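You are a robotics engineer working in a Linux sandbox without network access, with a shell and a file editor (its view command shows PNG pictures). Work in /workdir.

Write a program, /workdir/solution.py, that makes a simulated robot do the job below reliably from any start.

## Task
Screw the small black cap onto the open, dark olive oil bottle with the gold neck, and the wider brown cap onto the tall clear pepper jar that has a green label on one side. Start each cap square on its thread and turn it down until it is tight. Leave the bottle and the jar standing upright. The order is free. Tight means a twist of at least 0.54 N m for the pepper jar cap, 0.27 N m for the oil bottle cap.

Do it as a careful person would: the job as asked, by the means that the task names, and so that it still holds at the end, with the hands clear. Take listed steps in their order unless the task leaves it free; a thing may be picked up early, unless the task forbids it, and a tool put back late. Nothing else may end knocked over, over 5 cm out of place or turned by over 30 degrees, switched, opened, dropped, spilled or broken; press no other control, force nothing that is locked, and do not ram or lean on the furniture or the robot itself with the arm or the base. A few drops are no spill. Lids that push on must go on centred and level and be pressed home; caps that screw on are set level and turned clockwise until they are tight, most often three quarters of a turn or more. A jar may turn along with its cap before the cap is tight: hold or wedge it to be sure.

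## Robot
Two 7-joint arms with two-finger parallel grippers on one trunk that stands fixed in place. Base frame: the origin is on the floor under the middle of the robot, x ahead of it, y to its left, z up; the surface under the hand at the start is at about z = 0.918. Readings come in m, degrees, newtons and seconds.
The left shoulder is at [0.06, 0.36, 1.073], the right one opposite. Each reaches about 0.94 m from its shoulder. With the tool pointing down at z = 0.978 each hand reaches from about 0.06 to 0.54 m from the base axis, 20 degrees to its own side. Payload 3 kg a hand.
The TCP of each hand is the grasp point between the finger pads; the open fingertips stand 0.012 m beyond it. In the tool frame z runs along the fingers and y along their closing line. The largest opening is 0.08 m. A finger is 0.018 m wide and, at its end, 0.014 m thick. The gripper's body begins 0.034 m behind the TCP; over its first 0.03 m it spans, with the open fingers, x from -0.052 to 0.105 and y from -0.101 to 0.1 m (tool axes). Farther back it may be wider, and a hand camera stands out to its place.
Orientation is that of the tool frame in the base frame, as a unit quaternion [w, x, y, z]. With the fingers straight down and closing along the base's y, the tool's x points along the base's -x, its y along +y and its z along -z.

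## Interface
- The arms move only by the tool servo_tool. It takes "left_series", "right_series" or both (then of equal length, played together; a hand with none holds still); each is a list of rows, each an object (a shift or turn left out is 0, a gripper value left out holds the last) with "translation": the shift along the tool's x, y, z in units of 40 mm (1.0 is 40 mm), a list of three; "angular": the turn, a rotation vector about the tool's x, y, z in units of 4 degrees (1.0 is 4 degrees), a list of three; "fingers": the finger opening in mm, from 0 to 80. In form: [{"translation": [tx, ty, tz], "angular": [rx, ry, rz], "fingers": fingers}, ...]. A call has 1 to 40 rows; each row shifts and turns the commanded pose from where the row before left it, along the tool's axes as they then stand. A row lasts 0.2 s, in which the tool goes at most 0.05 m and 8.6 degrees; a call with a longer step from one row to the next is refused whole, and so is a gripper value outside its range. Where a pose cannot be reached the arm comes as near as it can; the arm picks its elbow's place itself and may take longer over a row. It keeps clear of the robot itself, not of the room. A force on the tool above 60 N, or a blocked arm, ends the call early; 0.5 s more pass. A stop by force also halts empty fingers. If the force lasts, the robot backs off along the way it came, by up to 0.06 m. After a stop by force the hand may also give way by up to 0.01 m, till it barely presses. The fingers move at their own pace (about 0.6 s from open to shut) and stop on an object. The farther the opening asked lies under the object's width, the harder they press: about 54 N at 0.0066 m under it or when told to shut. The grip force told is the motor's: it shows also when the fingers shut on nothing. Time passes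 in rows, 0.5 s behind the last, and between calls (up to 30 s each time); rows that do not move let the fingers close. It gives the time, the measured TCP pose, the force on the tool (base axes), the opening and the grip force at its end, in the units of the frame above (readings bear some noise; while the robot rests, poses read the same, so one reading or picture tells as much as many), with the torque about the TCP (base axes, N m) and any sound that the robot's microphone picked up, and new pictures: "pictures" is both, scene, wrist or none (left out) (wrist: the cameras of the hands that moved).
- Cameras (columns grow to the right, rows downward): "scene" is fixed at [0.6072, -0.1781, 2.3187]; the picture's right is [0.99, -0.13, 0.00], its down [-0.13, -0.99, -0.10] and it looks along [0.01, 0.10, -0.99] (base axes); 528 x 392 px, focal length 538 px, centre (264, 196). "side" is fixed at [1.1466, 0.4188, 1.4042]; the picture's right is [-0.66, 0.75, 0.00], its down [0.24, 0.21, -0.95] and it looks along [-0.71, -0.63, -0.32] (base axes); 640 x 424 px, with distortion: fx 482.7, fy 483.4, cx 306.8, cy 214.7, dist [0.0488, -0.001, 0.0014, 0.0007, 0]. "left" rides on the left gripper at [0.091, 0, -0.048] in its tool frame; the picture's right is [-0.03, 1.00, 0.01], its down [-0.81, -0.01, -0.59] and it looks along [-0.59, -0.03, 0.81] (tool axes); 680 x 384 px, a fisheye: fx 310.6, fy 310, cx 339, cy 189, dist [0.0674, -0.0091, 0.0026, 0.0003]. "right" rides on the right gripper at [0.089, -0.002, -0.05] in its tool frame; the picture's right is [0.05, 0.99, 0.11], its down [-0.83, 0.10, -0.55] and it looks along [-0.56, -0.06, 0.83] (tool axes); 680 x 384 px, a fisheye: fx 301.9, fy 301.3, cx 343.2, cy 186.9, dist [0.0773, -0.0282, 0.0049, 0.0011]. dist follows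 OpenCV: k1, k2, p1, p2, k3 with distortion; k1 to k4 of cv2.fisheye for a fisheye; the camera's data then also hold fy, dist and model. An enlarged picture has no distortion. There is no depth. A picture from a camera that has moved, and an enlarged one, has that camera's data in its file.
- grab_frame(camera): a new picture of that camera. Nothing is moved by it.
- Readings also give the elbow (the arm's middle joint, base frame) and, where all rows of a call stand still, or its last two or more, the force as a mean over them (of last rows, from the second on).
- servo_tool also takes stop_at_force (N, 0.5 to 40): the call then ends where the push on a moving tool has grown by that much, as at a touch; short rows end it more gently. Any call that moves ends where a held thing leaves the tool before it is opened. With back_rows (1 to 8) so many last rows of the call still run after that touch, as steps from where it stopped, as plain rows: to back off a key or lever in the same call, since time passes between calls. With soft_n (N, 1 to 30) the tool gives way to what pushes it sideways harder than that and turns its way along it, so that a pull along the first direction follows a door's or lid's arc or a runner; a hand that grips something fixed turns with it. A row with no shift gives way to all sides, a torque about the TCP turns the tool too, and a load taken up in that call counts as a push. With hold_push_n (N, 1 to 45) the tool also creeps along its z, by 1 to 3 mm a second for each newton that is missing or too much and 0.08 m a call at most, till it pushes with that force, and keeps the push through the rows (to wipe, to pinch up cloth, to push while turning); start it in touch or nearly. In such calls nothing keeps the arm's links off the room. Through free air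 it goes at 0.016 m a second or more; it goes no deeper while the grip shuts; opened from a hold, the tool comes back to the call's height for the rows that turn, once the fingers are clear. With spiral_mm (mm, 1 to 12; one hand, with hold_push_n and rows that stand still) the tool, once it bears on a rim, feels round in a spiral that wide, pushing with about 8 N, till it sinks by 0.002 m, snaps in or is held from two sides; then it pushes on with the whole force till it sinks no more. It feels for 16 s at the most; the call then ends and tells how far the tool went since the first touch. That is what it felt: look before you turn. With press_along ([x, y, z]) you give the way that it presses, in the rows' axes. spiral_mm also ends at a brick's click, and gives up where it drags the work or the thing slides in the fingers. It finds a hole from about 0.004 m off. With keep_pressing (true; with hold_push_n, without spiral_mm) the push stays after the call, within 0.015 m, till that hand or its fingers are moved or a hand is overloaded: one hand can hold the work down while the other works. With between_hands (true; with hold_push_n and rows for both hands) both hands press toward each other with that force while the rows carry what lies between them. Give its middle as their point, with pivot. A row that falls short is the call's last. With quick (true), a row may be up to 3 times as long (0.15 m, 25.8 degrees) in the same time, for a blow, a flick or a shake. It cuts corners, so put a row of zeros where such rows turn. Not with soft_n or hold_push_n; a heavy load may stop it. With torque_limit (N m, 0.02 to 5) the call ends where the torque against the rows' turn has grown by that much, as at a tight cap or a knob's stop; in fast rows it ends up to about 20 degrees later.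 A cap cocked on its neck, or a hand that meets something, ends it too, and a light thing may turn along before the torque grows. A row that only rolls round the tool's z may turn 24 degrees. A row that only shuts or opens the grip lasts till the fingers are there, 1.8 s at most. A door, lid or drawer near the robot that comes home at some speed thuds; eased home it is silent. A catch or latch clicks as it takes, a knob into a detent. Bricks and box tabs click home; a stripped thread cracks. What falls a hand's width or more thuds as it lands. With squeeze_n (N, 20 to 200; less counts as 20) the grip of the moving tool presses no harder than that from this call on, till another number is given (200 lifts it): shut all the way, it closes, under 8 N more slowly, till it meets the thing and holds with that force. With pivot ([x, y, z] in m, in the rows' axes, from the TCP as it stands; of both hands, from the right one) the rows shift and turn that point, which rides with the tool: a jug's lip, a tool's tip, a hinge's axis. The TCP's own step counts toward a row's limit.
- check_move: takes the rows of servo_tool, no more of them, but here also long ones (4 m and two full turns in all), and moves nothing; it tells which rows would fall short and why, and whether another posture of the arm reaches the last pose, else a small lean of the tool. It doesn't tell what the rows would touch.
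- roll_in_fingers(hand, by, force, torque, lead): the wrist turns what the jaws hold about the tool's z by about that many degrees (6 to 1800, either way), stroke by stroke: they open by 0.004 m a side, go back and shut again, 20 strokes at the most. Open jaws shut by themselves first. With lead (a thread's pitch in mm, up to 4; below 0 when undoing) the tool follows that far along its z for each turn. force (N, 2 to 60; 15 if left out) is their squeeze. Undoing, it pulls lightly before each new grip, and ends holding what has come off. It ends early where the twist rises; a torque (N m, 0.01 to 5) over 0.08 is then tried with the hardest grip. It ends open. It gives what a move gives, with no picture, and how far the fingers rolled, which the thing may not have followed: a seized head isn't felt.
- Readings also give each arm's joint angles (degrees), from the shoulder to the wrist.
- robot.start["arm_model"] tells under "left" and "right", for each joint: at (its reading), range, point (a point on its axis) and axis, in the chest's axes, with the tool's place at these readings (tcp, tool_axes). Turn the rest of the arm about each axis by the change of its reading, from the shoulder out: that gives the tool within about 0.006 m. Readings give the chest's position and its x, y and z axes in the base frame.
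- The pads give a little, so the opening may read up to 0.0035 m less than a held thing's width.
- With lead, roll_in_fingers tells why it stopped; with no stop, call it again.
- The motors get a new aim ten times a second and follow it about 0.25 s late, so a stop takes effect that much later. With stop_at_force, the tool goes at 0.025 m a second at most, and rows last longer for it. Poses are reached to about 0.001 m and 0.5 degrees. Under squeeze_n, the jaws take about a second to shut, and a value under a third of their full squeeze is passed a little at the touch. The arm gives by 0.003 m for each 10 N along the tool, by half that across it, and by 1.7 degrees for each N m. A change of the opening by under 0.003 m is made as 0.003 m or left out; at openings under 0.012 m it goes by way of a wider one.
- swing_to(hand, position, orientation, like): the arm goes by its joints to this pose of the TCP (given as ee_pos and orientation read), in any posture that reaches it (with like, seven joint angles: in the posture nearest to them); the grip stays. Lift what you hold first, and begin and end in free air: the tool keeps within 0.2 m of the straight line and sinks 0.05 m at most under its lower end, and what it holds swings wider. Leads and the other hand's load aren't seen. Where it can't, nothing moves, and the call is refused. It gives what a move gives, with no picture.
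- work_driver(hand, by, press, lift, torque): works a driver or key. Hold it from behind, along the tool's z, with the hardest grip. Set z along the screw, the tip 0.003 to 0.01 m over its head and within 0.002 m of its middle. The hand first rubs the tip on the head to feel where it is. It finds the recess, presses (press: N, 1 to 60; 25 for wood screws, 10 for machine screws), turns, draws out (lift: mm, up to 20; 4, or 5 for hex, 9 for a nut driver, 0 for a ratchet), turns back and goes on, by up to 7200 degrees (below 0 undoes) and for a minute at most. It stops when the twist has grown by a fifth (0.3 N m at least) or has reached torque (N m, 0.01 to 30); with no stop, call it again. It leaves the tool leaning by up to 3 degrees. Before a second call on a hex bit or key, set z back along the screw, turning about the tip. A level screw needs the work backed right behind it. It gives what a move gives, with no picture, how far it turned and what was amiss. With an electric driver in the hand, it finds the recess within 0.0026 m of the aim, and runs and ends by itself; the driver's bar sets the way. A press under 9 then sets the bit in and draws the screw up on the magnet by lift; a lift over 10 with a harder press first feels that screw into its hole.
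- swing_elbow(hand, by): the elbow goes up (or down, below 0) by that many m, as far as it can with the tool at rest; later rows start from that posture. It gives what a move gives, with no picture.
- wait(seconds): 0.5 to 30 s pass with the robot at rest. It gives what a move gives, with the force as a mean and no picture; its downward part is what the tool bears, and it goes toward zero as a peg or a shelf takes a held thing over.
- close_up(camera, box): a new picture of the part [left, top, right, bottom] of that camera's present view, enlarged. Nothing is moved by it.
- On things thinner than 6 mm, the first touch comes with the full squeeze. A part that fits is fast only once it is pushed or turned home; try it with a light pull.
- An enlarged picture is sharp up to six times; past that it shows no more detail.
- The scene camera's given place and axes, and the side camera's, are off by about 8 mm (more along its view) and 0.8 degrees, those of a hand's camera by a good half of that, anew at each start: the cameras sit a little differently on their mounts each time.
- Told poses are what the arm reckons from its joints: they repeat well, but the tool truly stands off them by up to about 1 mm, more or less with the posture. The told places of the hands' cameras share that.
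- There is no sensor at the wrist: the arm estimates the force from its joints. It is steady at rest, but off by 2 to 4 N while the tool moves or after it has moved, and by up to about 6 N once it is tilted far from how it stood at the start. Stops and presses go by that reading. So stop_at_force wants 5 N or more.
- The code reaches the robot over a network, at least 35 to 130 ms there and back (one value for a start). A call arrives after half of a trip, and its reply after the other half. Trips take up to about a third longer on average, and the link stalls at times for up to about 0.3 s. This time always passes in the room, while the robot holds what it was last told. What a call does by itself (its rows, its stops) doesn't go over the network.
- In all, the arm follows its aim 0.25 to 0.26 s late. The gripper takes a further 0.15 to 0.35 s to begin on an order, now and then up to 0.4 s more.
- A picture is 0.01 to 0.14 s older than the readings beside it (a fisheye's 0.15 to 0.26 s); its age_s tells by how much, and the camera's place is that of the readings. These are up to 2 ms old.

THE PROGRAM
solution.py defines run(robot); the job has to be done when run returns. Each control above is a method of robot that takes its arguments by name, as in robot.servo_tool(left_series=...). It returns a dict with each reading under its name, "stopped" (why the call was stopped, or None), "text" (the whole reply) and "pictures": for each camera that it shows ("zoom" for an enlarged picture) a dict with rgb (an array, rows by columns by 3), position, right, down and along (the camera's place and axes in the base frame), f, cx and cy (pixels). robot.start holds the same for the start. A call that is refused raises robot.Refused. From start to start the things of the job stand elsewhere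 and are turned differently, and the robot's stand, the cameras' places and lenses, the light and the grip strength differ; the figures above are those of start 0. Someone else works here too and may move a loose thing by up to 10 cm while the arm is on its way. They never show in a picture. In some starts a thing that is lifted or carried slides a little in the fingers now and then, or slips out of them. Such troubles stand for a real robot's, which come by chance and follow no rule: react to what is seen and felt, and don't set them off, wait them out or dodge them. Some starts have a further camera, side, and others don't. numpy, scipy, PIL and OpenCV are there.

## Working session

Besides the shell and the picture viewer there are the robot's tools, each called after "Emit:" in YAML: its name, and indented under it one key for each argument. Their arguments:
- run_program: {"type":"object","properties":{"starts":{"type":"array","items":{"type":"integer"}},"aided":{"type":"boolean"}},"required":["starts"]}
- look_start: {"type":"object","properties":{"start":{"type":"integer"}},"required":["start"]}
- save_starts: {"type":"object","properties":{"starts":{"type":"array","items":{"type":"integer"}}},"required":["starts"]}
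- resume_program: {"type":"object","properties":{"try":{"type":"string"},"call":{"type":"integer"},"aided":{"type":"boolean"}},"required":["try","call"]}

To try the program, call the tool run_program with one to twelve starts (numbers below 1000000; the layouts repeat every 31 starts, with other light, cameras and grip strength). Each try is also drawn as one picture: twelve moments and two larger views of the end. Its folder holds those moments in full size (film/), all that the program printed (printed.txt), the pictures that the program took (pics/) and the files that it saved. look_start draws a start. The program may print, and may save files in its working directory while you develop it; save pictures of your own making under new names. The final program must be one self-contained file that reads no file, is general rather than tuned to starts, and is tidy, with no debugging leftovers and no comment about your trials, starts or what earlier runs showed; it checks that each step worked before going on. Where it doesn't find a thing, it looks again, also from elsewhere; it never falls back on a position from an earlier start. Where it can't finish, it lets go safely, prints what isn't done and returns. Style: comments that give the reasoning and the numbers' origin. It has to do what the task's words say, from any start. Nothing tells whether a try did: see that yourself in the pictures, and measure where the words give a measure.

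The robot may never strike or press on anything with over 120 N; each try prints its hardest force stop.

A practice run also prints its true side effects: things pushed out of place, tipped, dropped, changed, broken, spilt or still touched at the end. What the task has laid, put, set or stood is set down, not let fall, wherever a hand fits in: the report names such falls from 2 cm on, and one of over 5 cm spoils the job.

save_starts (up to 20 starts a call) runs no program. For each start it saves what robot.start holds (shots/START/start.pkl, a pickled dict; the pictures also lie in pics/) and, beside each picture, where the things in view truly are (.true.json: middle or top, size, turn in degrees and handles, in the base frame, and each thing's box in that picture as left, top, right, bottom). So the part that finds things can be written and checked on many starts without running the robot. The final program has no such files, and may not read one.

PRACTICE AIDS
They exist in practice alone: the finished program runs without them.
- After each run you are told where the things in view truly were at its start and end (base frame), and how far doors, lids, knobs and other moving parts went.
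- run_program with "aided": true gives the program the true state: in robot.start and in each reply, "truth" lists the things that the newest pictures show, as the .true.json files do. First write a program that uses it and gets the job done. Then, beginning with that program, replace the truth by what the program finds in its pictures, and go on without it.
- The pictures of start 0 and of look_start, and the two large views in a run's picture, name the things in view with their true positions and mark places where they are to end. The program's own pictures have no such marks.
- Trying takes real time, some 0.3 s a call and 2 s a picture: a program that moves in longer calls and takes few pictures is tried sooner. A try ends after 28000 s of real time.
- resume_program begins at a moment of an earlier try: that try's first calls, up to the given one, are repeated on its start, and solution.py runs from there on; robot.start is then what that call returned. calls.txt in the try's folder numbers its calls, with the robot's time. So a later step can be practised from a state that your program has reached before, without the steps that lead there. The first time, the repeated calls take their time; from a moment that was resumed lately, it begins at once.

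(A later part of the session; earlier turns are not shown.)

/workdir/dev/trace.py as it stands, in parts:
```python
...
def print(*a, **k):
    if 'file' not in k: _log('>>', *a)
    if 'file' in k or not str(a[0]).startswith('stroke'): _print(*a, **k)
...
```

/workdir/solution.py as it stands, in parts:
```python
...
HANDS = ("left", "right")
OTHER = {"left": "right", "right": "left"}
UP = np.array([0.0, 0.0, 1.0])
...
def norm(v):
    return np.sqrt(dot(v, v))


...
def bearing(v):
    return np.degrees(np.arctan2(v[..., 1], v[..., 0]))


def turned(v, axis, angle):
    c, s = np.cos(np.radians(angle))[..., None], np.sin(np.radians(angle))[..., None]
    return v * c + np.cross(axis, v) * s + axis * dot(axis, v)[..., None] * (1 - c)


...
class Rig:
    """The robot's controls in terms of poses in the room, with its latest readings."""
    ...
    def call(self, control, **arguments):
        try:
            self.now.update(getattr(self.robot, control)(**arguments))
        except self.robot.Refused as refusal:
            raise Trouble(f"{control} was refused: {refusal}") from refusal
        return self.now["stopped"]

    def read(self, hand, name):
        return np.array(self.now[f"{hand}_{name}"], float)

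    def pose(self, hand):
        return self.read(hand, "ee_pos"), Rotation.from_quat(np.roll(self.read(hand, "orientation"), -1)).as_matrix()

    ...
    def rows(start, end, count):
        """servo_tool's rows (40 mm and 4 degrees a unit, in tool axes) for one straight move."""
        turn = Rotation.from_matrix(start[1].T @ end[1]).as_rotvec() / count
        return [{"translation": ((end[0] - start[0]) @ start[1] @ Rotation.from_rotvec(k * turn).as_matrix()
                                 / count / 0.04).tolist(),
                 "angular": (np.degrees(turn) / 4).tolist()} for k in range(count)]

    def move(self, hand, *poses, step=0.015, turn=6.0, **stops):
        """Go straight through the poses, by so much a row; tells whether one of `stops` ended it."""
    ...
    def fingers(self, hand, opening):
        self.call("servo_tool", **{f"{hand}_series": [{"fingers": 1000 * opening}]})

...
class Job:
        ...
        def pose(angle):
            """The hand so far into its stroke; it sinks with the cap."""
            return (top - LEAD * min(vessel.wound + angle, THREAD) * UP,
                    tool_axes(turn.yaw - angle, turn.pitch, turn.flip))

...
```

Emit:
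resume_program:
  try: "040_start352"
  call: 193
  aided: true

```text
start 352: the program ran to its end; ended at 354 s after 3 calls; force stops 0; side effects: pepper jar is still touched; pepper jar/cap is still touched; picture: runs/048_start352/film.png
truly, at the start (base frame, m): olive oil bottle middle [0.585, -0.133, 1.042], turned -47.0 degrees; pepper jar middle [0.672, -0.027, 1.019], turned 13.0 degrees; vinegar bottle cap middle [0.72, -0.203, 1.181], turned -161.0 degrees; paper towel roll middle [0.696, -0.437, 1.09], turned -101.0 degrees; paper bag middle [0.732, -0.197, 1.053]; vinegar bottle middle [0.72, -0.202, 1.054], turned -161.0 degrees
truly, at the end (base frame, m): olive oil bottle middle [0.587, -0.134, 1.042], turned -48.0 degrees; pepper jar middle [0.668, -0.03, 1.019], turned 12.0 degrees; pepper jar cap middle [0.666, -0.031, 1.109], turned -19.0 degrees; oil bottle cap middle [0.587, -0.134, 1.157], turned -13.0 degrees; paper bag middle [0.732, -0.197, 1.053]; vinegar bottle cap middle [0.721, -0.203, 1.181], turned -161.0 degrees; vinegar bottle middle [0.72, -0.202, 1.054], turned -161.0 degrees; squash end middle [1.019, -0.126, 0.97], turned -171.0 degrees; paper towel roll middle [0.696, -0.437, 1.09], turned -101.0 degrees; squash half middle [1.091, -0.043, 0.994], turned -123.0 degrees; paper towel stand middle [0.696, -0.436, 1.089], turned -71.0 degrees; squash end middle [1.082, -0.148, 0.971], turned -133.0 degrees
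t: 353.1
left_ee_pos: [0.6637, -0.0159, 1.0501]
left_orientation: [0.532, 0.467, 0.567, -0.42]
left_ft_force: [-10.5, -1.3, 2.7]
left_mean force: [-6.66, -0.35, 2.58]
left_torque: [0.15, -1.08, -0.27]
left_finger_gap: 0.0631
left_gripper_force: 43.0
left_joint angles: [35.1, 23.8, -16.0, 110.2, 114.2, 67.5, -136.1]
left_elbow: [0.2369, 0.2639, 1.3302]
right_ee_pos: [0.6739, -0.0285, 1.1125]
right_orientation: [0.0, 0.574, 0.819, 0.0]
right_ft_force: [9.9, 2.4, -1.2]
right_mean force: [6.24, 1.31, -0.64]
right_torque: [-0.09, -0.03, -0.05]
right_finger_gap: 0.0785
right_gripper_force: 0.0
right_joint angles: [31.8, 27.1, -4.7, 74.7, 2.1, 78.3, 97.2]
right_elbow: [0.2481, -0.251, 1.3168]
right joints allow a turn about the tool's z of: [20.0, -320.0]
chest position: [0.0001, 0.0001, 1.073]
chest axes: [[1.0, 0.0, 0.0], [0.0, 1.0, 0.0], [0.0, 0.0, 1.0]]
left pepper jar [0.668, -0.03, 1.019] yaw 12.0 tilt 1
left pepper jar cap [0.666, -0.031, 1.109] yaw -19.0 tilt 2
right pepper jar [0.668, -0.03, 1.019] yaw 12.0 tilt 1
right pepper jar cap [0.666, -0.031, 1.109] yaw -19.0 tilt 2
side pepper jar [0.668, -0.03, 1.019] yaw 12.0 tilt 1
side pepper jar cap [0.666, -0.031, 1.109] yaw -19.0 tilt 2
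```

```bash
cd /workdir && cat > dev/p_head.py <<'E'


def setup(robot, hand='right'):
    np.set_printoptions(precision=4, suppress=True, linewidth=200)
    rig = Rig(robot)
    def show(tag, truth=True):
        s = ''
        if truth:
            T = {t['name']: t for t in robot.grab_frame(camera=hand)['truth']}
            c = T['pepper jar cap']; s = 'cap-tcp(tool) %s yaw %s tilt %s' % ((((np.array(c['centre']) - rig.pose(hand)[0]) @ rig.pose(hand)[1]) * 1000).round(), c['yaw'], c['tilt'])
        print(tag, 't %.1f' % rig.now['t'], rig.read(hand, 'ee_pos'), 'yaw %.1f' % bearing(rig.pose(hand)[1][:, 1]), 'F', rig.now[hand + '_ft_force'], 'oF', rig.now[OTHER[hand] + '_ft_force'],
              rig.now[hand + '_finger_gap'], rig.now[hand + '_gripper_force'], (rig.now['stopped'] or '')[:60], s)
    show('start')
    return rig, hand, show
E
cat > dev/p_x.py <<'E'
def run(robot):
    rig, hand, show = setup(robot)
    rig.fingers(hand, .08); show('open')
    robot.close_up(camera='right', box=[170, 190, 510, 384])
E
cat src/*.py dev/p_head.py dev/p_x.py > solution.py
```

```text
(no output)
```

Emit:
resume_program:
  try: "040_start352"
  call: 186
  aided: true

```text
start 352: the program ran to its end; ended at 337 s after 4 calls; force stops 0; side effects: pepper jar is still touched; pepper jar/cap is still touched; picture: runs/049_start352/film.png
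truly, at the start (base frame, m): olive oil bottle middle [0.585, -0.133, 1.042], turned -47.0 degrees; pepper jar middle [0.672, -0.027, 1.019], turned 13.0 degrees; vinegar bottle cap middle [0.72, -0.203, 1.181], turned -161.0 degrees; paper towel roll middle [0.696, -0.437, 1.09], turned -101.0 degrees; paper bag middle [0.732, -0.197, 1.053]; vinegar bottle middle [0.72, -0.202, 1.054], turned -161.0 degrees
truly, at the end (base frame, m): olive oil bottle middle [0.587, -0.134, 1.042], turned -48.0 degrees; pepper jar middle [0.669, -0.032, 1.019], turned 12.0 degrees; pepper jar cap middle [0.668, -0.033, 1.11], turned 22.0 degrees; oil bottle cap middle [0.587, -0.134, 1.157], turned -13.0 degrees; paper bag middle [0.732, -0.197, 1.053]; vinegar bottle middle [0.72, -0.202, 1.054], turned -161.0 degrees; vinegar bottle cap middle [0.721, -0.203, 1.181], turned -161.0 degrees; squash end middle [1.019, -0.126, 0.97], turned -171.0 degrees; paper towel roll middle [0.696, -0.437, 1.09], turned -101.0 degrees; squash half middle [1.091, -0.043, 0.994], turned -123.0 degrees; paper towel stand middle [0.696, -0.436, 1.089], turned -71.0 degrees; squash end middle [1.082, -0.148, 0.971], turned -133.0 degrees
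start t 335.3 [ 0.672  -0.0272  1.1131] yaw 60.2 F [0.2, 0.7, 0.0] oF [-1.8, 2.0, 2.6] 0.0608 43.1  cap-tcp(tool) [0. 0. 4.] yaw 22.0 tilt 0
open t 336.7 [ 0.6729 -0.0252  1.1133] yaw 60.2 F [6.0, 6.7, -0.1] oF [-5.4, -5.5, 4.9] 0.0788 0.0  cap-tcp(tool) [ 0. -9.  3.] yaw 22.0 tilt 1
```

Emit:
resume_program:
  try: "040_start352"
  call: 245
  aided: true

```text
start 352: the program ran to its end; ended at 505 s after 4 calls; force stops 1, the hardest at 60 N; side effects: pepper jar is still touched; pepper jar/cap is still touched; picture: runs/050_start352/film.png
truly, at the start (base frame, m): olive oil bottle middle [0.585, -0.133, 1.042], turned -47.0 degrees; pepper jar middle [0.672, -0.027, 1.019], turned 13.0 degrees; vinegar bottle cap middle [0.72, -0.203, 1.181], turned -161.0 degrees; paper towel roll middle [0.696, -0.437, 1.09], turned -101.0 degrees; paper bag middle [0.732, -0.197, 1.053]; vinegar bottle middle [0.72, -0.202, 1.054], turned -161.0 degrees
truly, at the end (base frame, m): olive oil bottle middle [0.587, -0.134, 1.042], turned -48.0 degrees; pepper jar middle [0.669, -0.034, 1.06], turned 12.0 degrees; pepper jar cap middle [0.668, -0.035, 1.151], turned 20.0 degrees; oil bottle cap middle [0.587, -0.134, 1.157], turned -13.0 degrees; vinegar bottle cap middle [0.721, -0.203, 1.181], turned -161.0 degrees; paper bag middle [0.732, -0.197, 1.053]; vinegar bottle middle [0.72, -0.202, 1.054], turned -161.0 degrees; squash end middle [1.019, -0.126, 0.97], turned -171.0 degrees; paper towel roll middle [0.696, -0.437, 1.09], turned -101.0 degrees; squash half middle [1.091, -0.043, 0.994], turned -123.0 degrees; paper towel stand middle [0.696, -0.436, 1.089], turned -71.0 degrees; squash end middle [1.082, -0.148, 0.971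], turned -133.0 degrees
start t 503.8 [ 0.672  -0.0264  1.1538] yaw 60.5 F [-0.5, -2.9, 14.9] oF [-0.3, 4.5, -14.0] 0.08 0.9 stopped in row 8 (left hand): the force on the tool passed i cap-tcp(tool) [-1. -9.  3.] yaw 20.0 tilt 1
open t 504.8 [ 0.6718 -0.0262  1.154 ] yaw 60.5 F [0.2, -2.3, 14.0] oF [-0.3, 3.2, -12.3] 0.08 1.0  cap-tcp(tool) [ -1. -10.   3.] yaw 20.0 tilt 1
```

```bash
cd /workdir && ls runs/049_start352/pics runs/050_start352/pics && python - <<'E'
from PIL import Image
import glob
a=[Image.open(sorted(glob.glob(f'/workdir/runs/{r}_start352/pics/*zoom*.png'))[0]) for r in ('049','050')]
print(a[0].size)
im=Image.new('RGB',(a[0].width*2,a[0].height)); im.paste(a[0],(0,0)); im.paste(a[1],(a[0].width,0)); im.save('/tmp/m.png')
E
cat > dev/p_x.py <<'E'
def run(robot):
    rig, hand, show = setup(robot)
    rig.fingers(hand, .08); show('open')
    tcp, tool = rig.pose(hand)
    for k in range(1, 10):
        stop = rig.move(hand, (tcp - .002 * k * UP, tool), step=.002, stop_at_force=30); show('down %d' % (2 * k))
        if abs(rig.read(hand, 'ft_force')[2]) > 40: break
E
cat src/*.py dev/p_head.py dev/p_x.py > solution.py
```

```text
runs/049_start352/pics:
221_right.json
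221_right.png
223_right.json
223_right.png
224_zoom.json
224_zoom.png

runs/050_start352/pics:
292_right.json
292_right.png
294_right.json
294_right.png
295_zoom.json
295_zoom.png
(680, 680)
```

View /tmp/m.png

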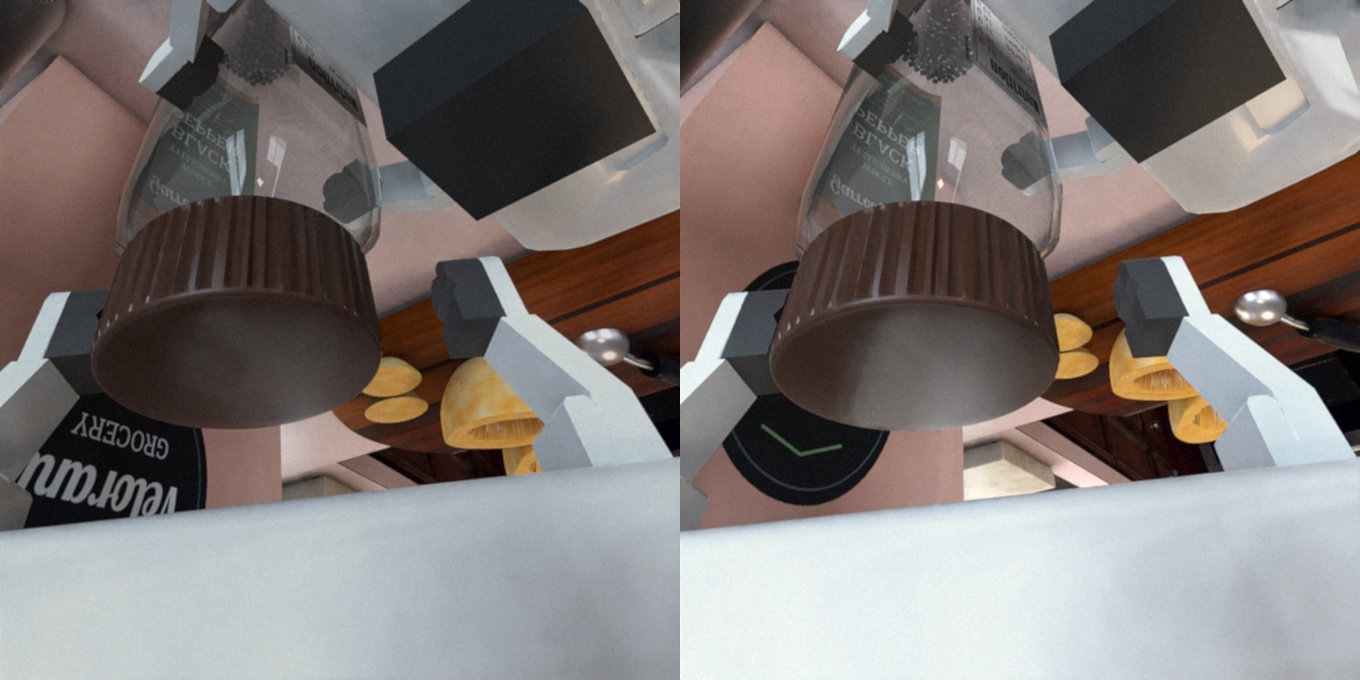

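Emit:
resume_program:
  try: "040_start352"
  call: 186
  aided: true

```text
start 352: the program ran to its end; ended at 344 s after 13 calls; force stops 0; side effects: pepper jar is still touched; pepper jar/cap is still touched; picture: runs/051_start352/film.png
truly, at the start (base frame, m): olive oil bottle middle [0.585, -0.133, 1.042], turned -47.0 degrees; pepper jar middle [0.672, -0.027, 1.019], turned 13.0 degrees; vinegar bottle cap middle [0.72, -0.203, 1.181], turned -161.0 degrees; paper towel roll middle [0.696, -0.437, 1.09], turned -101.0 degrees; paper bag middle [0.732, -0.197, 1.053]; vinegar bottle middle [0.72, -0.202, 1.054], turned -161.0 degrees
truly, at the end (base frame, m): olive oil bottle middle [0.587, -0.134, 1.042], turned -48.0 degrees; pepper jar middle [0.669, -0.032, 1.019], turned 12.0 degrees; pepper jar cap middle [0.668, -0.033, 1.11], turned 22.0 degrees; oil bottle cap middle [0.587, -0.134, 1.157], turned -13.0 degrees; paper bag middle [0.732, -0.197, 1.053]; vinegar bottle middle [0.72, -0.202, 1.054], turned -161.0 degrees; vinegar bottle cap middle [0.721, -0.203, 1.181], turned -161.0 degrees; squash end middle [1.019, -0.126, 0.97], turned -171.0 degrees; paper towel roll middle [0.696, -0.437, 1.09], turned -101.0 degrees; squash half middle [1.091, -0.043, 0.994], turned -123.0 degrees; paper towel stand middle [0.696, -0.436, 1.089], turned -71.0 degrees; squash end middle [1.082, -0.148, 0.971], turned -133.0 degrees
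start t 335.3 [ 0.672  -0.0272  1.1131] yaw 60.2 F [0.2, 0.7, 0.0] oF [-1.8, 2.0, 2.6] 0.0608 43.1  cap-tcp(tool) [0. 0. 4.] yaw 22.0 tilt 0
open t 336.5 [ 0.673  -0.0251  1.1132] yaw 60.2 F [5.5, 7.3, 0.0] oF [-6.2, -4.0, 4.9] 0.0788 0.0  cap-tcp(tool) [ 0. -9.  3.] yaw 22.0 tilt 1
down 2 t 337.7 [ 0.673  -0.0251  1.1132] yaw 60.3 F [4.9, 7.2, 3.2] oF [-5.6, -4.2, 4.5] 0.0788 0.0  cap-tcp(tool) [ 0. -9.  3.] yaw 22.0 tilt 1
down 4 t 339.1 [ 0.6728 -0.0249  1.1131] yaw 59.9 F [5.2, 7.1, 9.7] oF [-5.9, -4.0, 4.2] 0.0788 0.1  cap-tcp(tool) [ 1. -9.  3.] yaw 21.0 tilt 1
down 6 t 340.6 [ 0.6731 -0.0246  1.1126] yaw 60.5 F [4.1, 7.3, 17.6] oF [-4.3, -4.2, 3.4] 0.0788 0.0  cap-tcp(tool) [ 1. -9.  3.] yaw 22.0 tilt 1
down 8 t 342.2 [ 0.672  -0.025   1.1127] yaw 60.1 F [4.6, 8.7, 30.3] oF [-5.5, -4.1, 2.6] 0.0788 0.1  cap-tcp(tool) [ 0. -9.  3.] yaw 22.0 tilt 1
down 10 t 344.3 [ 0.6725 -0.0249  1.1127] yaw 60.2 F [2.1, 8.6, 44.1] oF [-2.9, -5.9, 2.9] 0.0788 0.0  cap-tcp(tool) [-0. -9.  3.] yaw 22.0 tilt 1
```

```bash
cd /workdir && cat > dev/p_x.py <<'E'
def run(robot):
    rig, hand, show = setup(robot)
    print([l for l in robot.start['text'].split('\n') if not l.startswith(('left', 'right', 'chest'))])
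E
cat src/*.py dev/p_head.py dev/p_x.py > solution.py
```

```text
(no output)
```

Emit:
resume_program:
  try: "040_start352"
  call: 247
  aided: true

```text
start 352: the program ran to its end; ended at 508 s after 1 calls; force stops 1, the hardest at 60 N; side effects: the hand isn't clear of pepper jar/cap; picture: runs/052_start352/film.png
truly, at the start (base frame, m): olive oil bottle middle [0.585, -0.133, 1.042], turned -47.0 degrees; pepper jar middle [0.672, -0.027, 1.019], turned 13.0 degrees; vinegar bottle cap middle [0.72, -0.203, 1.181], turned -161.0 degrees; paper towel roll middle [0.696, -0.437, 1.09], turned -101.0 degrees; paper bag middle [0.732, -0.197, 1.053]; vinegar bottle middle [0.72, -0.202, 1.054], turned -161.0 degrees
truly, at the end (base frame, m): olive oil bottle middle [0.587, -0.134, 1.042], turned -48.0 degrees; pepper jar middle [0.67, -0.032, 1.051], turned 12.0 degrees; pepper jar cap middle [0.668, -0.033, 1.142], turned 20.0 degrees; oil bottle cap middle [0.587, -0.134, 1.157], turned -13.0 degrees; vinegar bottle cap middle [0.721, -0.203, 1.181], turned -161.0 degrees; paper bag middle [0.732, -0.197, 1.053]; vinegar bottle middle [0.72, -0.202, 1.054], turned -161.0 degrees; squash end middle [1.019, -0.126, 0.97], turned -171.0 degrees; paper towel roll middle [0.696, -0.437, 1.09], turned -101.0 degrees; squash half middle [1.091, -0.043, 0.994], turned -123.0 degrees
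start t 507.5 [ 0.6721 -0.025   1.1451] yaw 60.5 F [-0.7, 0.3, -1.8] oF [0.6, 2.0, 5.4] 0.08 0.1  cap-tcp(tool) [-0. -9.  3.] yaw 20.0 tilt 1
['t: 507.5', 'stops so far: 1, the hardest at 60 N']
```

```bash
cd /workdir && cat > dev/p_x.py <<'E'
def run(robot):
    rig, hand, show = setup(robot)
    tcp, tool = rig.pose(hand)
    rig.fingers(hand, .08); show('open')
    def free(): return norm((rig.read(hand, 'ft_force') - rig.read(OTHER[hand], 'ft_force'))[:2]) < 6
    def to(tag, d, axis=UP, a=0.0):
        rig.move(hand, (tcp + d, turned(tool.T, axis, a).T), step=.003, turn=2, stop_at_force=35); show(tag)
    for a in (6., -6., 0.): to('about y %g' % a, 0, tool[:, 1], a)
    if free(): return
    for a in (3., 0., -3., 0.): to('about x %g' % a, 0, tool[:, 0], a)
    if free(): return
    for d in (.004, .008, .012, 0): to('radial %g' % d, -d * tool[:, 1])
E
cat src/*.py dev/p_head.py dev/p_x.py > solution.py
```

```text
(no output)
```

Emit:
resume_program:
  try: "040_start352"
  call: 186
  aided: true

```text
start 352: the program ran to its end; ended at 352 s after 25 calls; force stops 0; side effects: pepper jar is still touched; pepper jar/cap is still touched; picture: runs/053_start352/film.png
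truly, at the start (base frame, m): olive oil bottle middle [0.585, -0.133, 1.042], turned -47.0 degrees; pepper jar middle [0.672, -0.027, 1.019], turned 13.0 degrees; vinegar bottle cap middle [0.72, -0.203, 1.181], turned -161.0 degrees; paper towel roll middle [0.696, -0.437, 1.09], turned -101.0 degrees; paper bag middle [0.732, -0.197, 1.053]; vinegar bottle middle [0.72, -0.202, 1.054], turned -161.0 degrees
truly, at the end (base frame, m): olive oil bottle middle [0.587, -0.134, 1.042], turned -48.0 degrees; pepper jar middle [0.668, -0.033, 1.02], turned 12.0 degrees; pepper jar cap middle [0.666, -0.037, 1.111], turned 21.0 degrees; oil bottle cap middle [0.587, -0.134, 1.157], turned -13.0 degrees; paper bag middle [0.732, -0.197, 1.053]; vinegar bottle middle [0.72, -0.202, 1.054], turned -161.0 degrees; vinegar bottle cap middle [0.721, -0.203, 1.181], turned -161.0 degrees; squash end middle [1.019, -0.126, 0.97], turned -171.0 degrees; paper towel roll middle [0.696, -0.437, 1.09], turned -101.0 degrees; paper towel stand middle [0.696, -0.436, 1.089], turned -71.0 degrees; squash half middle [1.091, -0.043, 0.994], turned -123.0 degrees; squash end middle [1.082, -0.148, 0.971], turned -133.0 degrees
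start t 335.3 [ 0.672  -0.0272  1.1131] yaw 60.2 F [0.2, 0.7, 0.0] oF [-1.8, 2.0, 2.6] 0.0608 43.1  cap-tcp(tool) [0. 0. 4.] yaw 22.0 tilt 0
open t 336.5 [ 0.673  -0.0251  1.1132] yaw 60.2 F [5.4, 7.3, 0.0] oF [-6.1, -4.0, 4.7] 0.0788 0.0  cap-tcp(tool) [ 0. -9.  3.] yaw 22.0 tilt 1
about y 6 t 338.1 [ 0.6739 -0.0287  1.1135] yaw 60.0 F [9.1, 6.0, -2.7] oF [-10.2, -4.1, 10.1] 0.0788 0.1  cap-tcp(tool) [ 0. -9.  3.] yaw 21.0 tilt 4
about y -6 t 339.9 [ 0.6701 -0.0261  1.113 ] yaw 60.6 F [9.4, 5.1, -0.5] oF [-10.3, -0.8, 3.9] 0.0787 0.0  cap-tcp(tool) [ 1. -9.  2.] yaw 22.0 tilt 3
about y 0 t 340.9 [ 0.6715 -0.0263  1.1133] yaw 60.1 F [6.5, 6.7, 0.7] oF [-7.8, -2.3, 4.1] 0.0788 0.1  cap-tcp(tool) [ 0. -9.  3.] yaw 22.0 tilt 2
about x 3 t 342.2 [ 0.672  -0.027   1.1112] yaw 60.2 F [7.0, 5.5, -1.6] oF [-6.7, -2.8, 4.3] 0.0788 0.1  cap-tcp(tool) [ 1. -9.  1.] yaw 22.0 tilt 2
about x 0 t 343.7 [ 0.6722 -0.0275  1.1132] yaw 60.1 F [5.3, 7.2, -2.9] oF [-5.7, -4.3, 4.3] 0.0787 0.0  cap-tcp(tool) [ 1. -9.  2.] yaw 22.0 tilt 2
about x -3 t 344.9 [ 0.6714 -0.0276  1.1151] yaw 60.5 F [5.2, 6.3, -0.3] oF [-6.7, -4.6, 2.1] 0.0788 0.0  cap-tcp(tool) [ 0. -9.  4.] yaw 22.0 tilt 3
about x 0 t 346.2 [ 0.6721 -0.027   1.1132] yaw 60.1 F [4.8, 6.1, -0.8] oF [-5.7, -5.3, 1.7] 0.0788 0.0  cap-tcp(tool) [ 1. -9.  3.] yaw 21.0 tilt 2
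radial 0.004 t 347.4 [ 0.6707 -0.029   1.1132] yaw 60.1 F [7.4, 9.4, 0.2] oF [-6.9, -6.4, 4.7] 0.0785 0.1  cap-tcp(tool) [ 1. -8.  2.] yaw 21.0 tilt 3
radial 0.008 t 348.6 [ 0.6682 -0.033   1.1128] yaw 60.5 F [10.8, 13.7, -1.1] oF [-10.2, -10.6, 6.0] 0.0777 0.1  cap-tcp(tool) [ 0. -8.  2.] yaw 22.0 tilt 4
radial 0.012 t 349.8 [ 0.6663 -0.0364  1.1129] yaw 60.5 F [14.0, 17.5, -2.0] oF [-13.3, -13.6, 6.7] 0.0773 0.0  cap-tcp(tool) [ 0. -8.  2.] yaw 22.0 tilt 4
radial 0 t 351.4 [ 0.6711 -0.03    1.1128] yaw 59.9 F [4.9, 7.4, -1.2] oF [-6.7, -8.7, 4.5] 0.0787 0.1  cap-tcp(tool) [ 1. -9.  2.] yaw 21.0 tilt 3
```

```bash
cd /workdir && cat > dev/p_x.py <<'E'
def run(robot):
    rig, hand, show = setup(robot)
    print([l for l in robot.start['text'].split('\n') if not l.startswith(('left', 'right', 'chest'))])
    robot.grab_frame(camera='side')
E
cat src/*.py dev/p_head.py dev/p_x.py > solution.py
```

```text
(no output)
```

Emit:
resume_program:
  try: "040_start352"
  call: 248
  aided: true

```text
start 352: the program ran to its end; ended at 510 s after 2 calls; force stops 1, the hardest at 60 N; side effects: none; picture: runs/054_start352/film.png
truly, at the start (base frame, m): olive oil bottle middle [0.585, -0.133, 1.042], turned -47.0 degrees; pepper jar middle [0.672, -0.027, 1.019], turned 13.0 degrees; vinegar bottle cap middle [0.72, -0.203, 1.181], turned -161.0 degrees; paper towel roll middle [0.696, -0.437, 1.09], turned -101.0 degrees; paper bag middle [0.732, -0.197, 1.053]; vinegar bottle middle [0.72, -0.202, 1.054], turned -161.0 degrees
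truly, at the end (base frame, m): olive oil bottle middle [0.587, -0.134, 1.042], turned -48.0 degrees; pepper jar middle [0.648, -0.034, 1.023], turned 13.0 degrees; pepper jar cap middle [0.636, -0.029, 1.112], turned 21.0 degrees; oil bottle cap middle [0.587, -0.134, 1.157], turned -13.0 degrees; vinegar bottle cap middle [0.721, -0.203, 1.181], turned -161.0 degrees; paper bag middle [0.732, -0.197, 1.053]; vinegar bottle middle [0.72, -0.202, 1.054], turned -161.0 degrees; squash end middle [1.019, -0.126, 0.97], turned -171.0 degrees; paper towel roll middle [0.696, -0.437, 1.09], turned -101.0 degrees
start t 509.5 [ 0.6414 -0.0391  1.2415] yaw 62.8 F [-1.2, -0.2, 0.5] oF [-0.8, 1.3, 4.2] 0.08 0.1  cap-tcp(tool) [-30.  -5. 132.] yaw 21.0 tilt 6
['t: 509.5', 'stops so far: 1, the hardest at 60 N']
```

```bash
cd /workdir
cat > dev/p_x.py <<'E'
def run(robot):
    rig, hand, show = setup(robot)
    tcp, tool = rig.pose(hand)
    rig.fingers(hand, .08); show('open')
    pad = tcp - .04 * tool[:, 1]
    def free(): return norm((rig.read(hand, 'ft_force') - rig.read(OTHER[hand], 'ft_force'))[:2]) < 6
    for a in (-4., -8., -12., -16., -20., -25., -30.):
        rig.move(hand, (pad + turned(tcp - pad, UP, a), turned(tool.T, UP, a).T), step=.003, turn=2, stop_at_force=35); show(a)
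        if free(): return
E
cat src/*.py dev/p_head.py dev/p_x.py > solution.py
```

```text
(no output)
```

Emit:
resume_program:
  try: "040_start352"
  call: 186
  aided: true

```text
start 352: the program ran to its end; ended at 347 s after 17 calls; force stops 0; side effects: pepper jar is still touched; picture: runs/055_start352/film.png
truly, at the start (base frame, m): olive oil bottle middle [0.585, -0.133, 1.042], turned -47.0 degrees; pepper jar middle [0.672, -0.027, 1.019], turned 13.0 degrees; vinegar bottle cap middle [0.72, -0.203, 1.181], turned -161.0 degrees; paper towel roll middle [0.696, -0.437, 1.09], turned -101.0 degrees; paper bag middle [0.732, -0.197, 1.053]; vinegar bottle middle [0.72, -0.202, 1.054], turned -161.0 degrees
truly, at the end (base frame, m): olive oil bottle middle [0.587, -0.134, 1.042], turned -48.0 degrees; pepper jar middle [0.674, -0.039, 1.02], turned 13.0 degrees; pepper jar cap middle [0.675, -0.042, 1.11], turned -7.0 degrees; oil bottle cap middle [0.587, -0.134, 1.157], turned -13.0 degrees; paper bag middle [0.732, -0.197, 1.053]; vinegar bottle cap middle [0.721, -0.203, 1.181], turned -161.0 degrees; vinegar bottle middle [0.72, -0.202, 1.054], turned -161.0 degrees; squash end middle [1.019, -0.126, 0.97], turned -171.0 degrees; paper towel roll middle [0.696, -0.437, 1.09], turned -101.0 degrees; squash half middle [1.091, -0.043, 0.994], turned -123.0 degrees; paper towel stand middle [0.696, -0.436, 1.089], turned -71.0 degrees; squash end middle [1.082, -0.148, 0.971], turned -133.0 degrees
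start t 335.3 [ 0.672  -0.0272  1.1131] yaw 60.2 F [0.2, 0.7, 0.0] oF [-1.8, 2.0, 2.6] 0.0608 43.1  cap-tcp(tool) [0. 0. 4.] yaw 22.0 tilt 0
open t 336.5 [ 0.673  -0.0251  1.1132] yaw 60.2 F [5.4, 7.3, 0.0] oF [-6.1, -4.0, 4.7] 0.0788 0.0  cap-tcp(tool) [ 0. -9.  3.] yaw 22.0 tilt 1
-4.0 t 338.0 [ 0.6731 -0.0267  1.113 ] yaw 56.1 F [4.6, 9.8, -0.3] oF [-4.5, -6.8, 5.2] 0.0787 0.1  cap-tcp(tool) [ 1. -9.  3.] yaw 18.0 tilt 1
-8.0 t 339.3 [ 0.6751 -0.0279  1.113 ] yaw 52.3 F [-0.9, 11.4, -0.8] oF [-0.5, -7.7, 3.6] 0.0788 0.1  cap-tcp(tool) [ 0. -9.  3.] yaw 14.0 tilt 1
-12.0 t 340.6 [ 0.6769 -0.0298  1.1132] yaw 48.5 F [-6.4, 15.2, -0.2] oF [4.6, -11.9, 3.8] 0.0788 0.1  cap-tcp(tool) [ 0. -9.  3.] yaw 10.0 tilt 1
-16.0 t 342.0 [ 0.6784 -0.0315  1.1135] yaw 44.4 F [-8.6, 18.4, -0.6] oF [8.9, -14.2, 3.8] 0.079 0.0  cap-tcp(tool) [ 1. -9.  3.] yaw 6.0 tilt 1
-20.0 t 343.6 [ 0.6807 -0.034   1.1134] yaw 40.2 F [-14.7, 21.3, -0.7] oF [13.7, -16.7, 2.8] 0.0794 0.0  cap-tcp(tool) [ 1. -9.  3.] yaw 2.0 tilt 1
-25.0 t 345.0 [ 0.6829 -0.0365  1.1136] yaw 35.2 F [-19.2, 24.9, 0.4] oF [18.1, -21.2, 2.6] 0.08 0.3  cap-tcp(tool) [  1. -10.   4.] yaw -2.0 tilt 2
-30.0 t 346.4 [ 0.6845 -0.0387  1.1137] yaw 30.3 F [-23.8, 28.6, -0.1] oF [21.4, -25.1, 1.8] 0.08 1.0  cap-tcp(tool) [  2. -10.   4.] yaw -7.0 tilt 2
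```

```bash
cd /workdir && cat > dev/p_x.py <<'E'
def run(robot):
    rig, hand, show = setup(robot)
    tcp, tool = rig.pose(hand)
    def free(): return norm((rig.read(hand, 'ft_force') - rig.read(OTHER[hand], 'ft_force'))[:2]) < 6
    for g in (.060, .063, .066, .07, .08): rig.fingers(hand, g); show('open %g' % g)
    if free(): return
    rig.call('wait', seconds=10); show('wait')
    if free(): return
    rig.call('servo_tool', right_series=[{'fingers': 0}, {}, {}], squeeze_n=20); show('soft'); rig.fingers(hand, .08); show('open')
    if free(): return
    rig.call('roll_in_fingers', hand=hand, by=10); show('roll'); rig.fingers(hand, .08); show('open')
    if free(): return
    rig.call('servo_tool', right_series=[{'fingers': 0}], squeeze_n=200); rig.fingers('left', .08); show('holder open'); rig.fingers(hand, .068); show('open 68')
    rig.fingers(hand, 0); rig.fingers('left', 0); rig.fingers(hand, .08); show('open')
E
cat src/*.py dev/p_head.py dev/p_x.py > solution.py
```

```text
(no output)
```

Emit:
resume_program:
  try: "040_start352"
  call: 186
  aided: true

```text
start 352: the program ran to its end; ended at 376 s after 30 calls; force stops 0; side effects: pepper jar is still touched; pepper jar/cap is still touched; picture: runs/056_start352/film.png
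truly, at the start (base frame, m): olive oil bottle middle [0.585, -0.133, 1.042], turned -47.0 degrees; pepper jar middle [0.672, -0.027, 1.019], turned 13.0 degrees; vinegar bottle cap middle [0.72, -0.203, 1.181], turned -161.0 degrees; paper towel roll middle [0.696, -0.437, 1.09], turned -101.0 degrees; paper bag middle [0.732, -0.197, 1.053]; vinegar bottle middle [0.72, -0.202, 1.054], turned -161.0 degrees
truly, at the end (base frame, m): olive oil bottle middle [0.587, -0.134, 1.042], turned -48.0 degrees; pepper jar middle [0.669, -0.03, 1.019], turned 11.0 degrees; pepper jar cap middle [0.669, -0.031, 1.11], turned 11.0 degrees; oil bottle cap middle [0.587, -0.134, 1.157], turned -13.0 degrees; paper bag middle [0.732, -0.197, 1.053]; vinegar bottle middle [0.72, -0.202, 1.054], turned -161.0 degrees; vinegar bottle cap middle [0.721, -0.203, 1.181], turned -161.0 degrees; squash end middle [1.019, -0.126, 0.97], turned -171.0 degrees; paper towel roll middle [0.696, -0.437, 1.09], turned -101.0 degrees; squash half middle [1.091, -0.043, 0.994], turned -123.0 degrees; paper towel stand middle [0.696, -0.436, 1.089], turned -71.0 degrees; squash end middle [1.082, -0.148, 0.971], turned -133.0 degrees
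start t 335.3 [ 0.672  -0.0272  1.1131] yaw 60.2 F [0.2, 0.7, 0.0] oF [-1.8, 2.0, 2.6] 0.0608 43.1  cap-tcp(tool) [0. 0. 4.] yaw 22.0 tilt 0
open 0.06 t 336.8 [ 0.672  -0.0272  1.1131] yaw 60.1 F [0.2, 0.8, 0.0] oF [-1.7, 2.0, 2.7] 0.0608 22.1  cap-tcp(tool) [0. 0. 4.] yaw 22.0 tilt 0
open 0.063 t 338.7 [ 0.6723 -0.027   1.1129] yaw 60.2 F [-0.9, 2.3, 0.2] oF [-0.2, 1.8, 4.2] 0.0633 0.1  cap-tcp(tool) [ 1. -1.  4.] yaw 22.0 tilt 0
open 0.066 t 340.3 [ 0.6723 -0.0267  1.1131] yaw 60.2 F [1.1, 2.8, 0.8] oF [-2.4, 0.6, 4.2] 0.0659 0.0  cap-tcp(tool) [-0. -3.  3.] yaw 22.0 tilt 1
open 0.07 t 341.5 [ 0.6729 -0.0264  1.113 ] yaw 60.2 F [1.2, 3.4, 0.0] oF [-2.1, -0.8, 3.8] 0.0695 0.1  cap-tcp(tool) [ 1. -5.  3.] yaw 22.0 tilt 1
open 0.08 t 342.7 [ 0.673  -0.0257  1.113 ] yaw 60.3 F [4.2, 6.2, -0.1] oF [-4.7, -4.1, 4.3] 0.079 0.1  cap-tcp(tool) [ 1. -9.  3.] yaw 22.0 tilt 1
wait t 353.5 [ 0.673  -0.0258  1.113 ] yaw 60.3 F [4.1, 6.2, 0.0] oF [-4.5, -4.0, 4.0] 0.079 0.1  cap-tcp(tool) [ 1. -9.  3.] yaw 22.0 tilt 1
soft t 356.1 [ 0.6719 -0.027   1.1129] yaw 59.9 F [-0.5, 0.6, -0.1] oF [1.5, 1.0, 2.6] 0.0608 17.2  cap-tcp(tool) [ 1. -0.  4.] yaw 21.0 tilt 0
open t 357.5 [ 0.6728 -0.0251  1.113 ] yaw 60.0 F [4.8, 6.9, -1.4] oF [-4.2, -2.9, 3.1] 0.079 0.1  cap-tcp(tool) [ 0. -9.  3.] yaw 21.0 tilt 1
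roll t 363.5 [ 0.6736 -0.0259  1.1129] yaw 50.0 F [5.2, 3.8, -1.5] oF [-3.6, 0.7, 2.9] 0.0762 0.0  cap-tcp(tool) [ 1. -8.  3.] yaw 11.0 tilt 1
open t 365.4 [ 0.6745 -0.0251  1.1131] yaw 50.0 F [4.9, 4.6, -1.5] oF [-4.7, -1.3, 3.4] 0.0794 0.1  cap-tcp(tool) [ 1. -9.  3.] yaw 11.0 tilt 1
holder open t 369.1 [ 0.6734 -0.0255  1.1131] yaw 50.0 F [-0.5, 1.0, 0.0] oF [0.2, 3.2, 3.1] 0.0608 43.2  cap-tcp(tool) [1. 0. 4.] yaw 11.0 tilt 0
open 68 t 370.8 [ 0.6733 -0.0255  1.1129] yaw 50.0 F [-0.5, 0.7, -0.2] oF [0.2, 3.2, 2.9] 0.0678 0.0  cap-tcp(tool) [ 0. -3.  4.] yaw 11.0 tilt 0
open t 375.4 [ 0.6747 -0.0241  1.1129] yaw 50.0 F [6.2, 6.9, -1.3] oF [-4.2, -2.9, 4.0] 0.0788 0.0  cap-tcp(tool) [-0. -9.  3.] yaw 11.0 tilt 1
```

```bash
cd /workdir && cat > dev/p_x.py <<'E'
def run(robot):
    rig, hand, show = setup(robot)
    rig.fingers(hand, .08); show('open')
    def free(): return norm((rig.read(hand, 'ft_force') - rig.read(OTHER[hand], 'ft_force'))[:2]) < 6
    tcp, tool = rig.pose(hand)
    rig.call('swing_to', hand=hand, position=(tcp + .001 * UP).tolist(), orientation=rig.now['right_orientation'], like=rig.now['right_joint angles']); show('swing')
    if free(): return
    for k in range(8):
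        ser = {f'{h}_series': rig.rows(rig.pose(h), (rig.pose(h)[0] + .01 * UP, rig.pose(h)[1]), 2) for h in HANDS}
        rig.call('servo_tool', **ser); show('both up %d' % (k + 1))
        if free(): return
E
cat src/*.py dev/p_head.py dev/p_x.py > solution.py
```

```text
(no output)
```

Emit:
resume_program:
  try: "040_start352"
  call: 186
  aided: true

```text
start 352: the program ran to its end; ended at 348 s after 21 calls; force stops 0; side effects: pepper jar is still touched; pepper jar/cap is still touched; picture: runs/057_start352/film.png
truly, at the start (base frame, m): olive oil bottle middle [0.585, -0.133, 1.042], turned -47.0 degrees; pepper jar middle [0.672, -0.027, 1.019], turned 13.0 degrees; vinegar bottle cap middle [0.72, -0.203, 1.181], turned -161.0 degrees; paper towel roll middle [0.696, -0.437, 1.09], turned -101.0 degrees; paper bag middle [0.732, -0.197, 1.053]; vinegar bottle middle [0.72, -0.202, 1.054], turned -161.0 degrees
truly, at the end (base frame, m): olive oil bottle middle [0.587, -0.134, 1.042], turned -48.0 degrees; pepper jar middle [0.67, -0.03, 1.1], turned 12.0 degrees; pepper jar cap middle [0.669, -0.031, 1.19], turned 22.0 degrees; oil bottle cap middle [0.587, -0.134, 1.157], turned -13.0 degrees; vinegar bottle cap middle [0.721, -0.203, 1.181], turned -161.0 degrees; paper bag middle [0.732, -0.197, 1.053]; vinegar bottle middle [0.72, -0.202, 1.054], turned -161.0 degrees; squash end middle [1.019, -0.126, 0.97], turned -171.0 degrees; paper towel roll middle [0.696, -0.437, 1.09], turned -101.0 degrees; squash half middle [1.091, -0.043, 0.994], turned -123.0 degrees
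start t 335.3 [ 0.672  -0.0272  1.1131] yaw 60.2 F [0.2, 0.7, 0.0] oF [-1.8, 2.0, 2.6] 0.0608 43.1  cap-tcp(tool) [0. 0. 4.] yaw 22.0 tilt 0
open t 336.5 [ 0.673  -0.0251  1.1132] yaw 60.2 F [5.5, 7.3, 0.0] oF [-6.2, -4.0, 4.9] 0.0788 0.0  cap-tcp(tool) [ 0. -9.  3.] yaw 22.0 tilt 1
swing t 337.6 [ 0.6737 -0.0237  1.1131] yaw 60.2 F [4.2, 4.1, -1.6] oF [-5.2, -2.2, 5.4] 0.079 0.0  cap-tcp(tool) [ 0. -9.  3.] yaw 22.0 tilt 1
both up 1 t 338.7 [ 0.674  -0.0239  1.1232] yaw 60.3 F [3.4, 6.6, -2.3] oF [-5.1, -3.9, 4.1] 0.079 0.1  cap-tcp(tool) [ 1. -9.  3.] yaw 22.0 tilt 1
both up 2 t 339.9 [ 0.6743 -0.0238  1.1328] yaw 60.2 F [3.7, 5.7, -2.2] oF [-4.2, -1.2, 2.8] 0.079 0.1  cap-tcp(tool) [ 1. -9.  4.] yaw 22.0 tilt 1
both up 3 t 341.1 [ 0.6738 -0.0231  1.1432] yaw 60.2 F [3.3, 5.4, -1.5] oF [-3.9, -2.3, 2.2] 0.079 0.0  cap-tcp(tool) [ 0. -9.  3.] yaw 22.0 tilt 1
both up 4 t 342.3 [ 0.6742 -0.0235  1.1534] yaw 60.2 F [3.0, 4.3, -2.3] oF [-2.8, -3.4, 2.8] 0.079 0.1  cap-tcp(tool) [ 1. -9.  3.] yaw 22.0 tilt 1
both up 5 t 343.8 [ 0.6739 -0.0233  1.1634] yaw 60.2 F [3.4, 4.5, -2.5] oF [-3.8, -1.7, 2.3] 0.079 0.0  cap-tcp(tool) [ 0. -9.  3.] yaw 22.0 tilt 1
both up 6 t 345.1 [ 0.674  -0.0232  1.1731] yaw 60.3 F [3.8, 5.2, -2.0] oF [-4.4, -3.2, 1.8] 0.079 0.0  cap-tcp(tool) [ 0. -9.  3.] yaw 22.0 tilt 1
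both up 7 t 346.2 [ 0.6737 -0.0239  1.1835] yaw 60.2 F [3.2, 5.0, -2.8] oF [-5.0, -3.3, 1.8] 0.079 0.0  cap-tcp(tool) [ 0. -9.  3.] yaw 22.0 tilt 1
both up 8 t 347.5 [ 0.6737 -0.0237  1.1935] yaw 60.2 F [4.8, 5.3, -1.5] oF [-5.3, -4.1, 3.1] 0.0788 0.1  cap-tcp(tool) [ 0. -9.  3.] yaw 22.0 tilt 1
```

```bash
cd /workdir && cat > dev/p_x.py <<'E'
def run(robot):
    rig, hand, show = setup(robot)
    rig.fingers(hand, .08); show('open')
    def free(): return norm((rig.read(hand, 'ft_force') - rig.read(OTHER[hand], 'ft_force'))[:2]) < 4
    for key, axis, a in (('angular', 2, 5.), ('translation', 0, .12), ('translation', 1, .15), ('angular', 1, 1.5), ('angular', 0, 1.5), ('translation', 2, -.1)):
        v = (a * np.eye(3)[axis])
        rig.call('servo_tool', right_series=[{key: (s * v).tolist()} for s in (1, -1, -1, 1) * 2], quick=True); show(f'{key} {axis}')
        if free(): return
E
cat src/*.py dev/p_head.py dev/p_x.py > solution.py
```

```text
(no output)
```

Emit:
resume_program:
  try: "040_start352"
  call: 186
  aided: true

```text
start 352: the program ran to its end; ended at 349 s after 13 calls; force stops 0; side effects: pepper jar is still touched; picture: runs/058_start352/film.png
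truly, at the start (base frame, m): olive oil bottle middle [0.585, -0.133, 1.042], turned -47.0 degrees; pepper jar middle [0.672, -0.027, 1.019], turned 13.0 degrees; vinegar bottle cap middle [0.72, -0.203, 1.181], turned -161.0 degrees; paper towel roll middle [0.696, -0.437, 1.09], turned -101.0 degrees; paper bag middle [0.732, -0.197, 1.053]; vinegar bottle middle [0.72, -0.202, 1.054], turned -161.0 degrees
truly, at the end (base frame, m): olive oil bottle middle [0.587, -0.134, 1.042], turned -48.0 degrees; pepper jar middle [0.672, -0.027, 1.019], turned 13.0 degrees; pepper jar cap middle [0.671, -0.028, 1.11], turned 22.0 degrees; oil bottle cap middle [0.587, -0.134, 1.157], turned -13.0 degrees; paper bag middle [0.732, -0.197, 1.053]; vinegar bottle cap middle [0.721, -0.203, 1.181], turned -161.0 degrees; vinegar bottle middle [0.72, -0.202, 1.054], turned -161.0 degrees; squash end middle [1.019, -0.126, 0.97], turned -171.0 degrees; paper towel roll middle [0.696, -0.437, 1.09], turned -101.0 degrees; squash half middle [1.091, -0.043, 0.994], turned -123.0 degrees; paper towel stand middle [0.696, -0.436, 1.089], turned -71.0 degrees; squash end middle [1.082, -0.148, 0.971], turned -133.0 degrees
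start t 335.3 [ 0.672  -0.0272  1.1131] yaw 60.2 F [0.2, 0.7, 0.0] oF [-1.8, 2.0, 2.6] 0.0608 43.1  cap-tcp(tool) [0. 0. 4.] yaw 22.0 tilt 0
open t 336.5 [ 0.673  -0.0251  1.1132] yaw 60.2 F [5.5, 7.3, 0.0] oF [-6.2, -4.0, 4.9] 0.0788 0.0  cap-tcp(tool) [ 0. -9.  3.] yaw 22.0 tilt 1
angular 2 t 338.9 [ 0.6733 -0.025   1.1133] yaw 60.2 F [5.0, 7.7, 0.4] oF [-6.3, -4.7, 5.0] 0.0788 0.2  cap-tcp(tool) [  1. -10.   3.] yaw 22.0 tilt 1
translation 0 t 341.2 [ 0.6731 -0.0251  1.1132] yaw 60.0 F [5.3, 8.4, 0.3] oF [-5.1, -5.1, 3.4] 0.0788 0.0  cap-tcp(tool) [ 0. -9.  3.] yaw 22.0 tilt 1
translation 1 t 343.7 [ 0.6729 -0.0254  1.1131] yaw 60.0 F [4.0, 6.3, -1.1] oF [-5.4, -3.6, 2.6] 0.0788 0.0  cap-tcp(tool) [ 0. -9.  3.] yaw 22.0 tilt 1
angular 1 t 346.1 [ 0.6729 -0.0248  1.1132] yaw 60.3 F [5.5, 5.8, -0.6] oF [-6.5, -3.7, 4.6] 0.0788 0.1  cap-tcp(tool) [  0. -10.   3.] yaw 22.0 tilt 1
angular 0 t 348.5 [ 0.6723 -0.0282  1.1137] yaw 59.9 F [-0.8, 0.5, 0.1] oF [-0.3, 1.6, 3.7] 0.0798 0.0  cap-tcp(tool) [ 1. -0.  4.] yaw 22.0 tilt 1
```

```bash
cd /workdir; cat > dev/p_x.py <<'E'
def run(robot):
    rig, hand, show = setup(robot)
    tcp, tool = rig.pose(hand)
    rig.fingers(hand, .08); show('open')
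    def free(): return norm((rig.read(hand, 'ft_force') - rig.read(OTHER[hand], 'ft_force'))[:2]) < 4
    for a in (5., -5., 0, 7., -7., 0, 9., -9., 0):
        rig.move(hand, (tcp, turned(tool.T, tool[:, 0], float(a)).T), turn=3); show(a)
        if free(): return
E
cat src/*.py dev/p_head.py dev/p_x.py > solution.py
```

```text
(no output)
```

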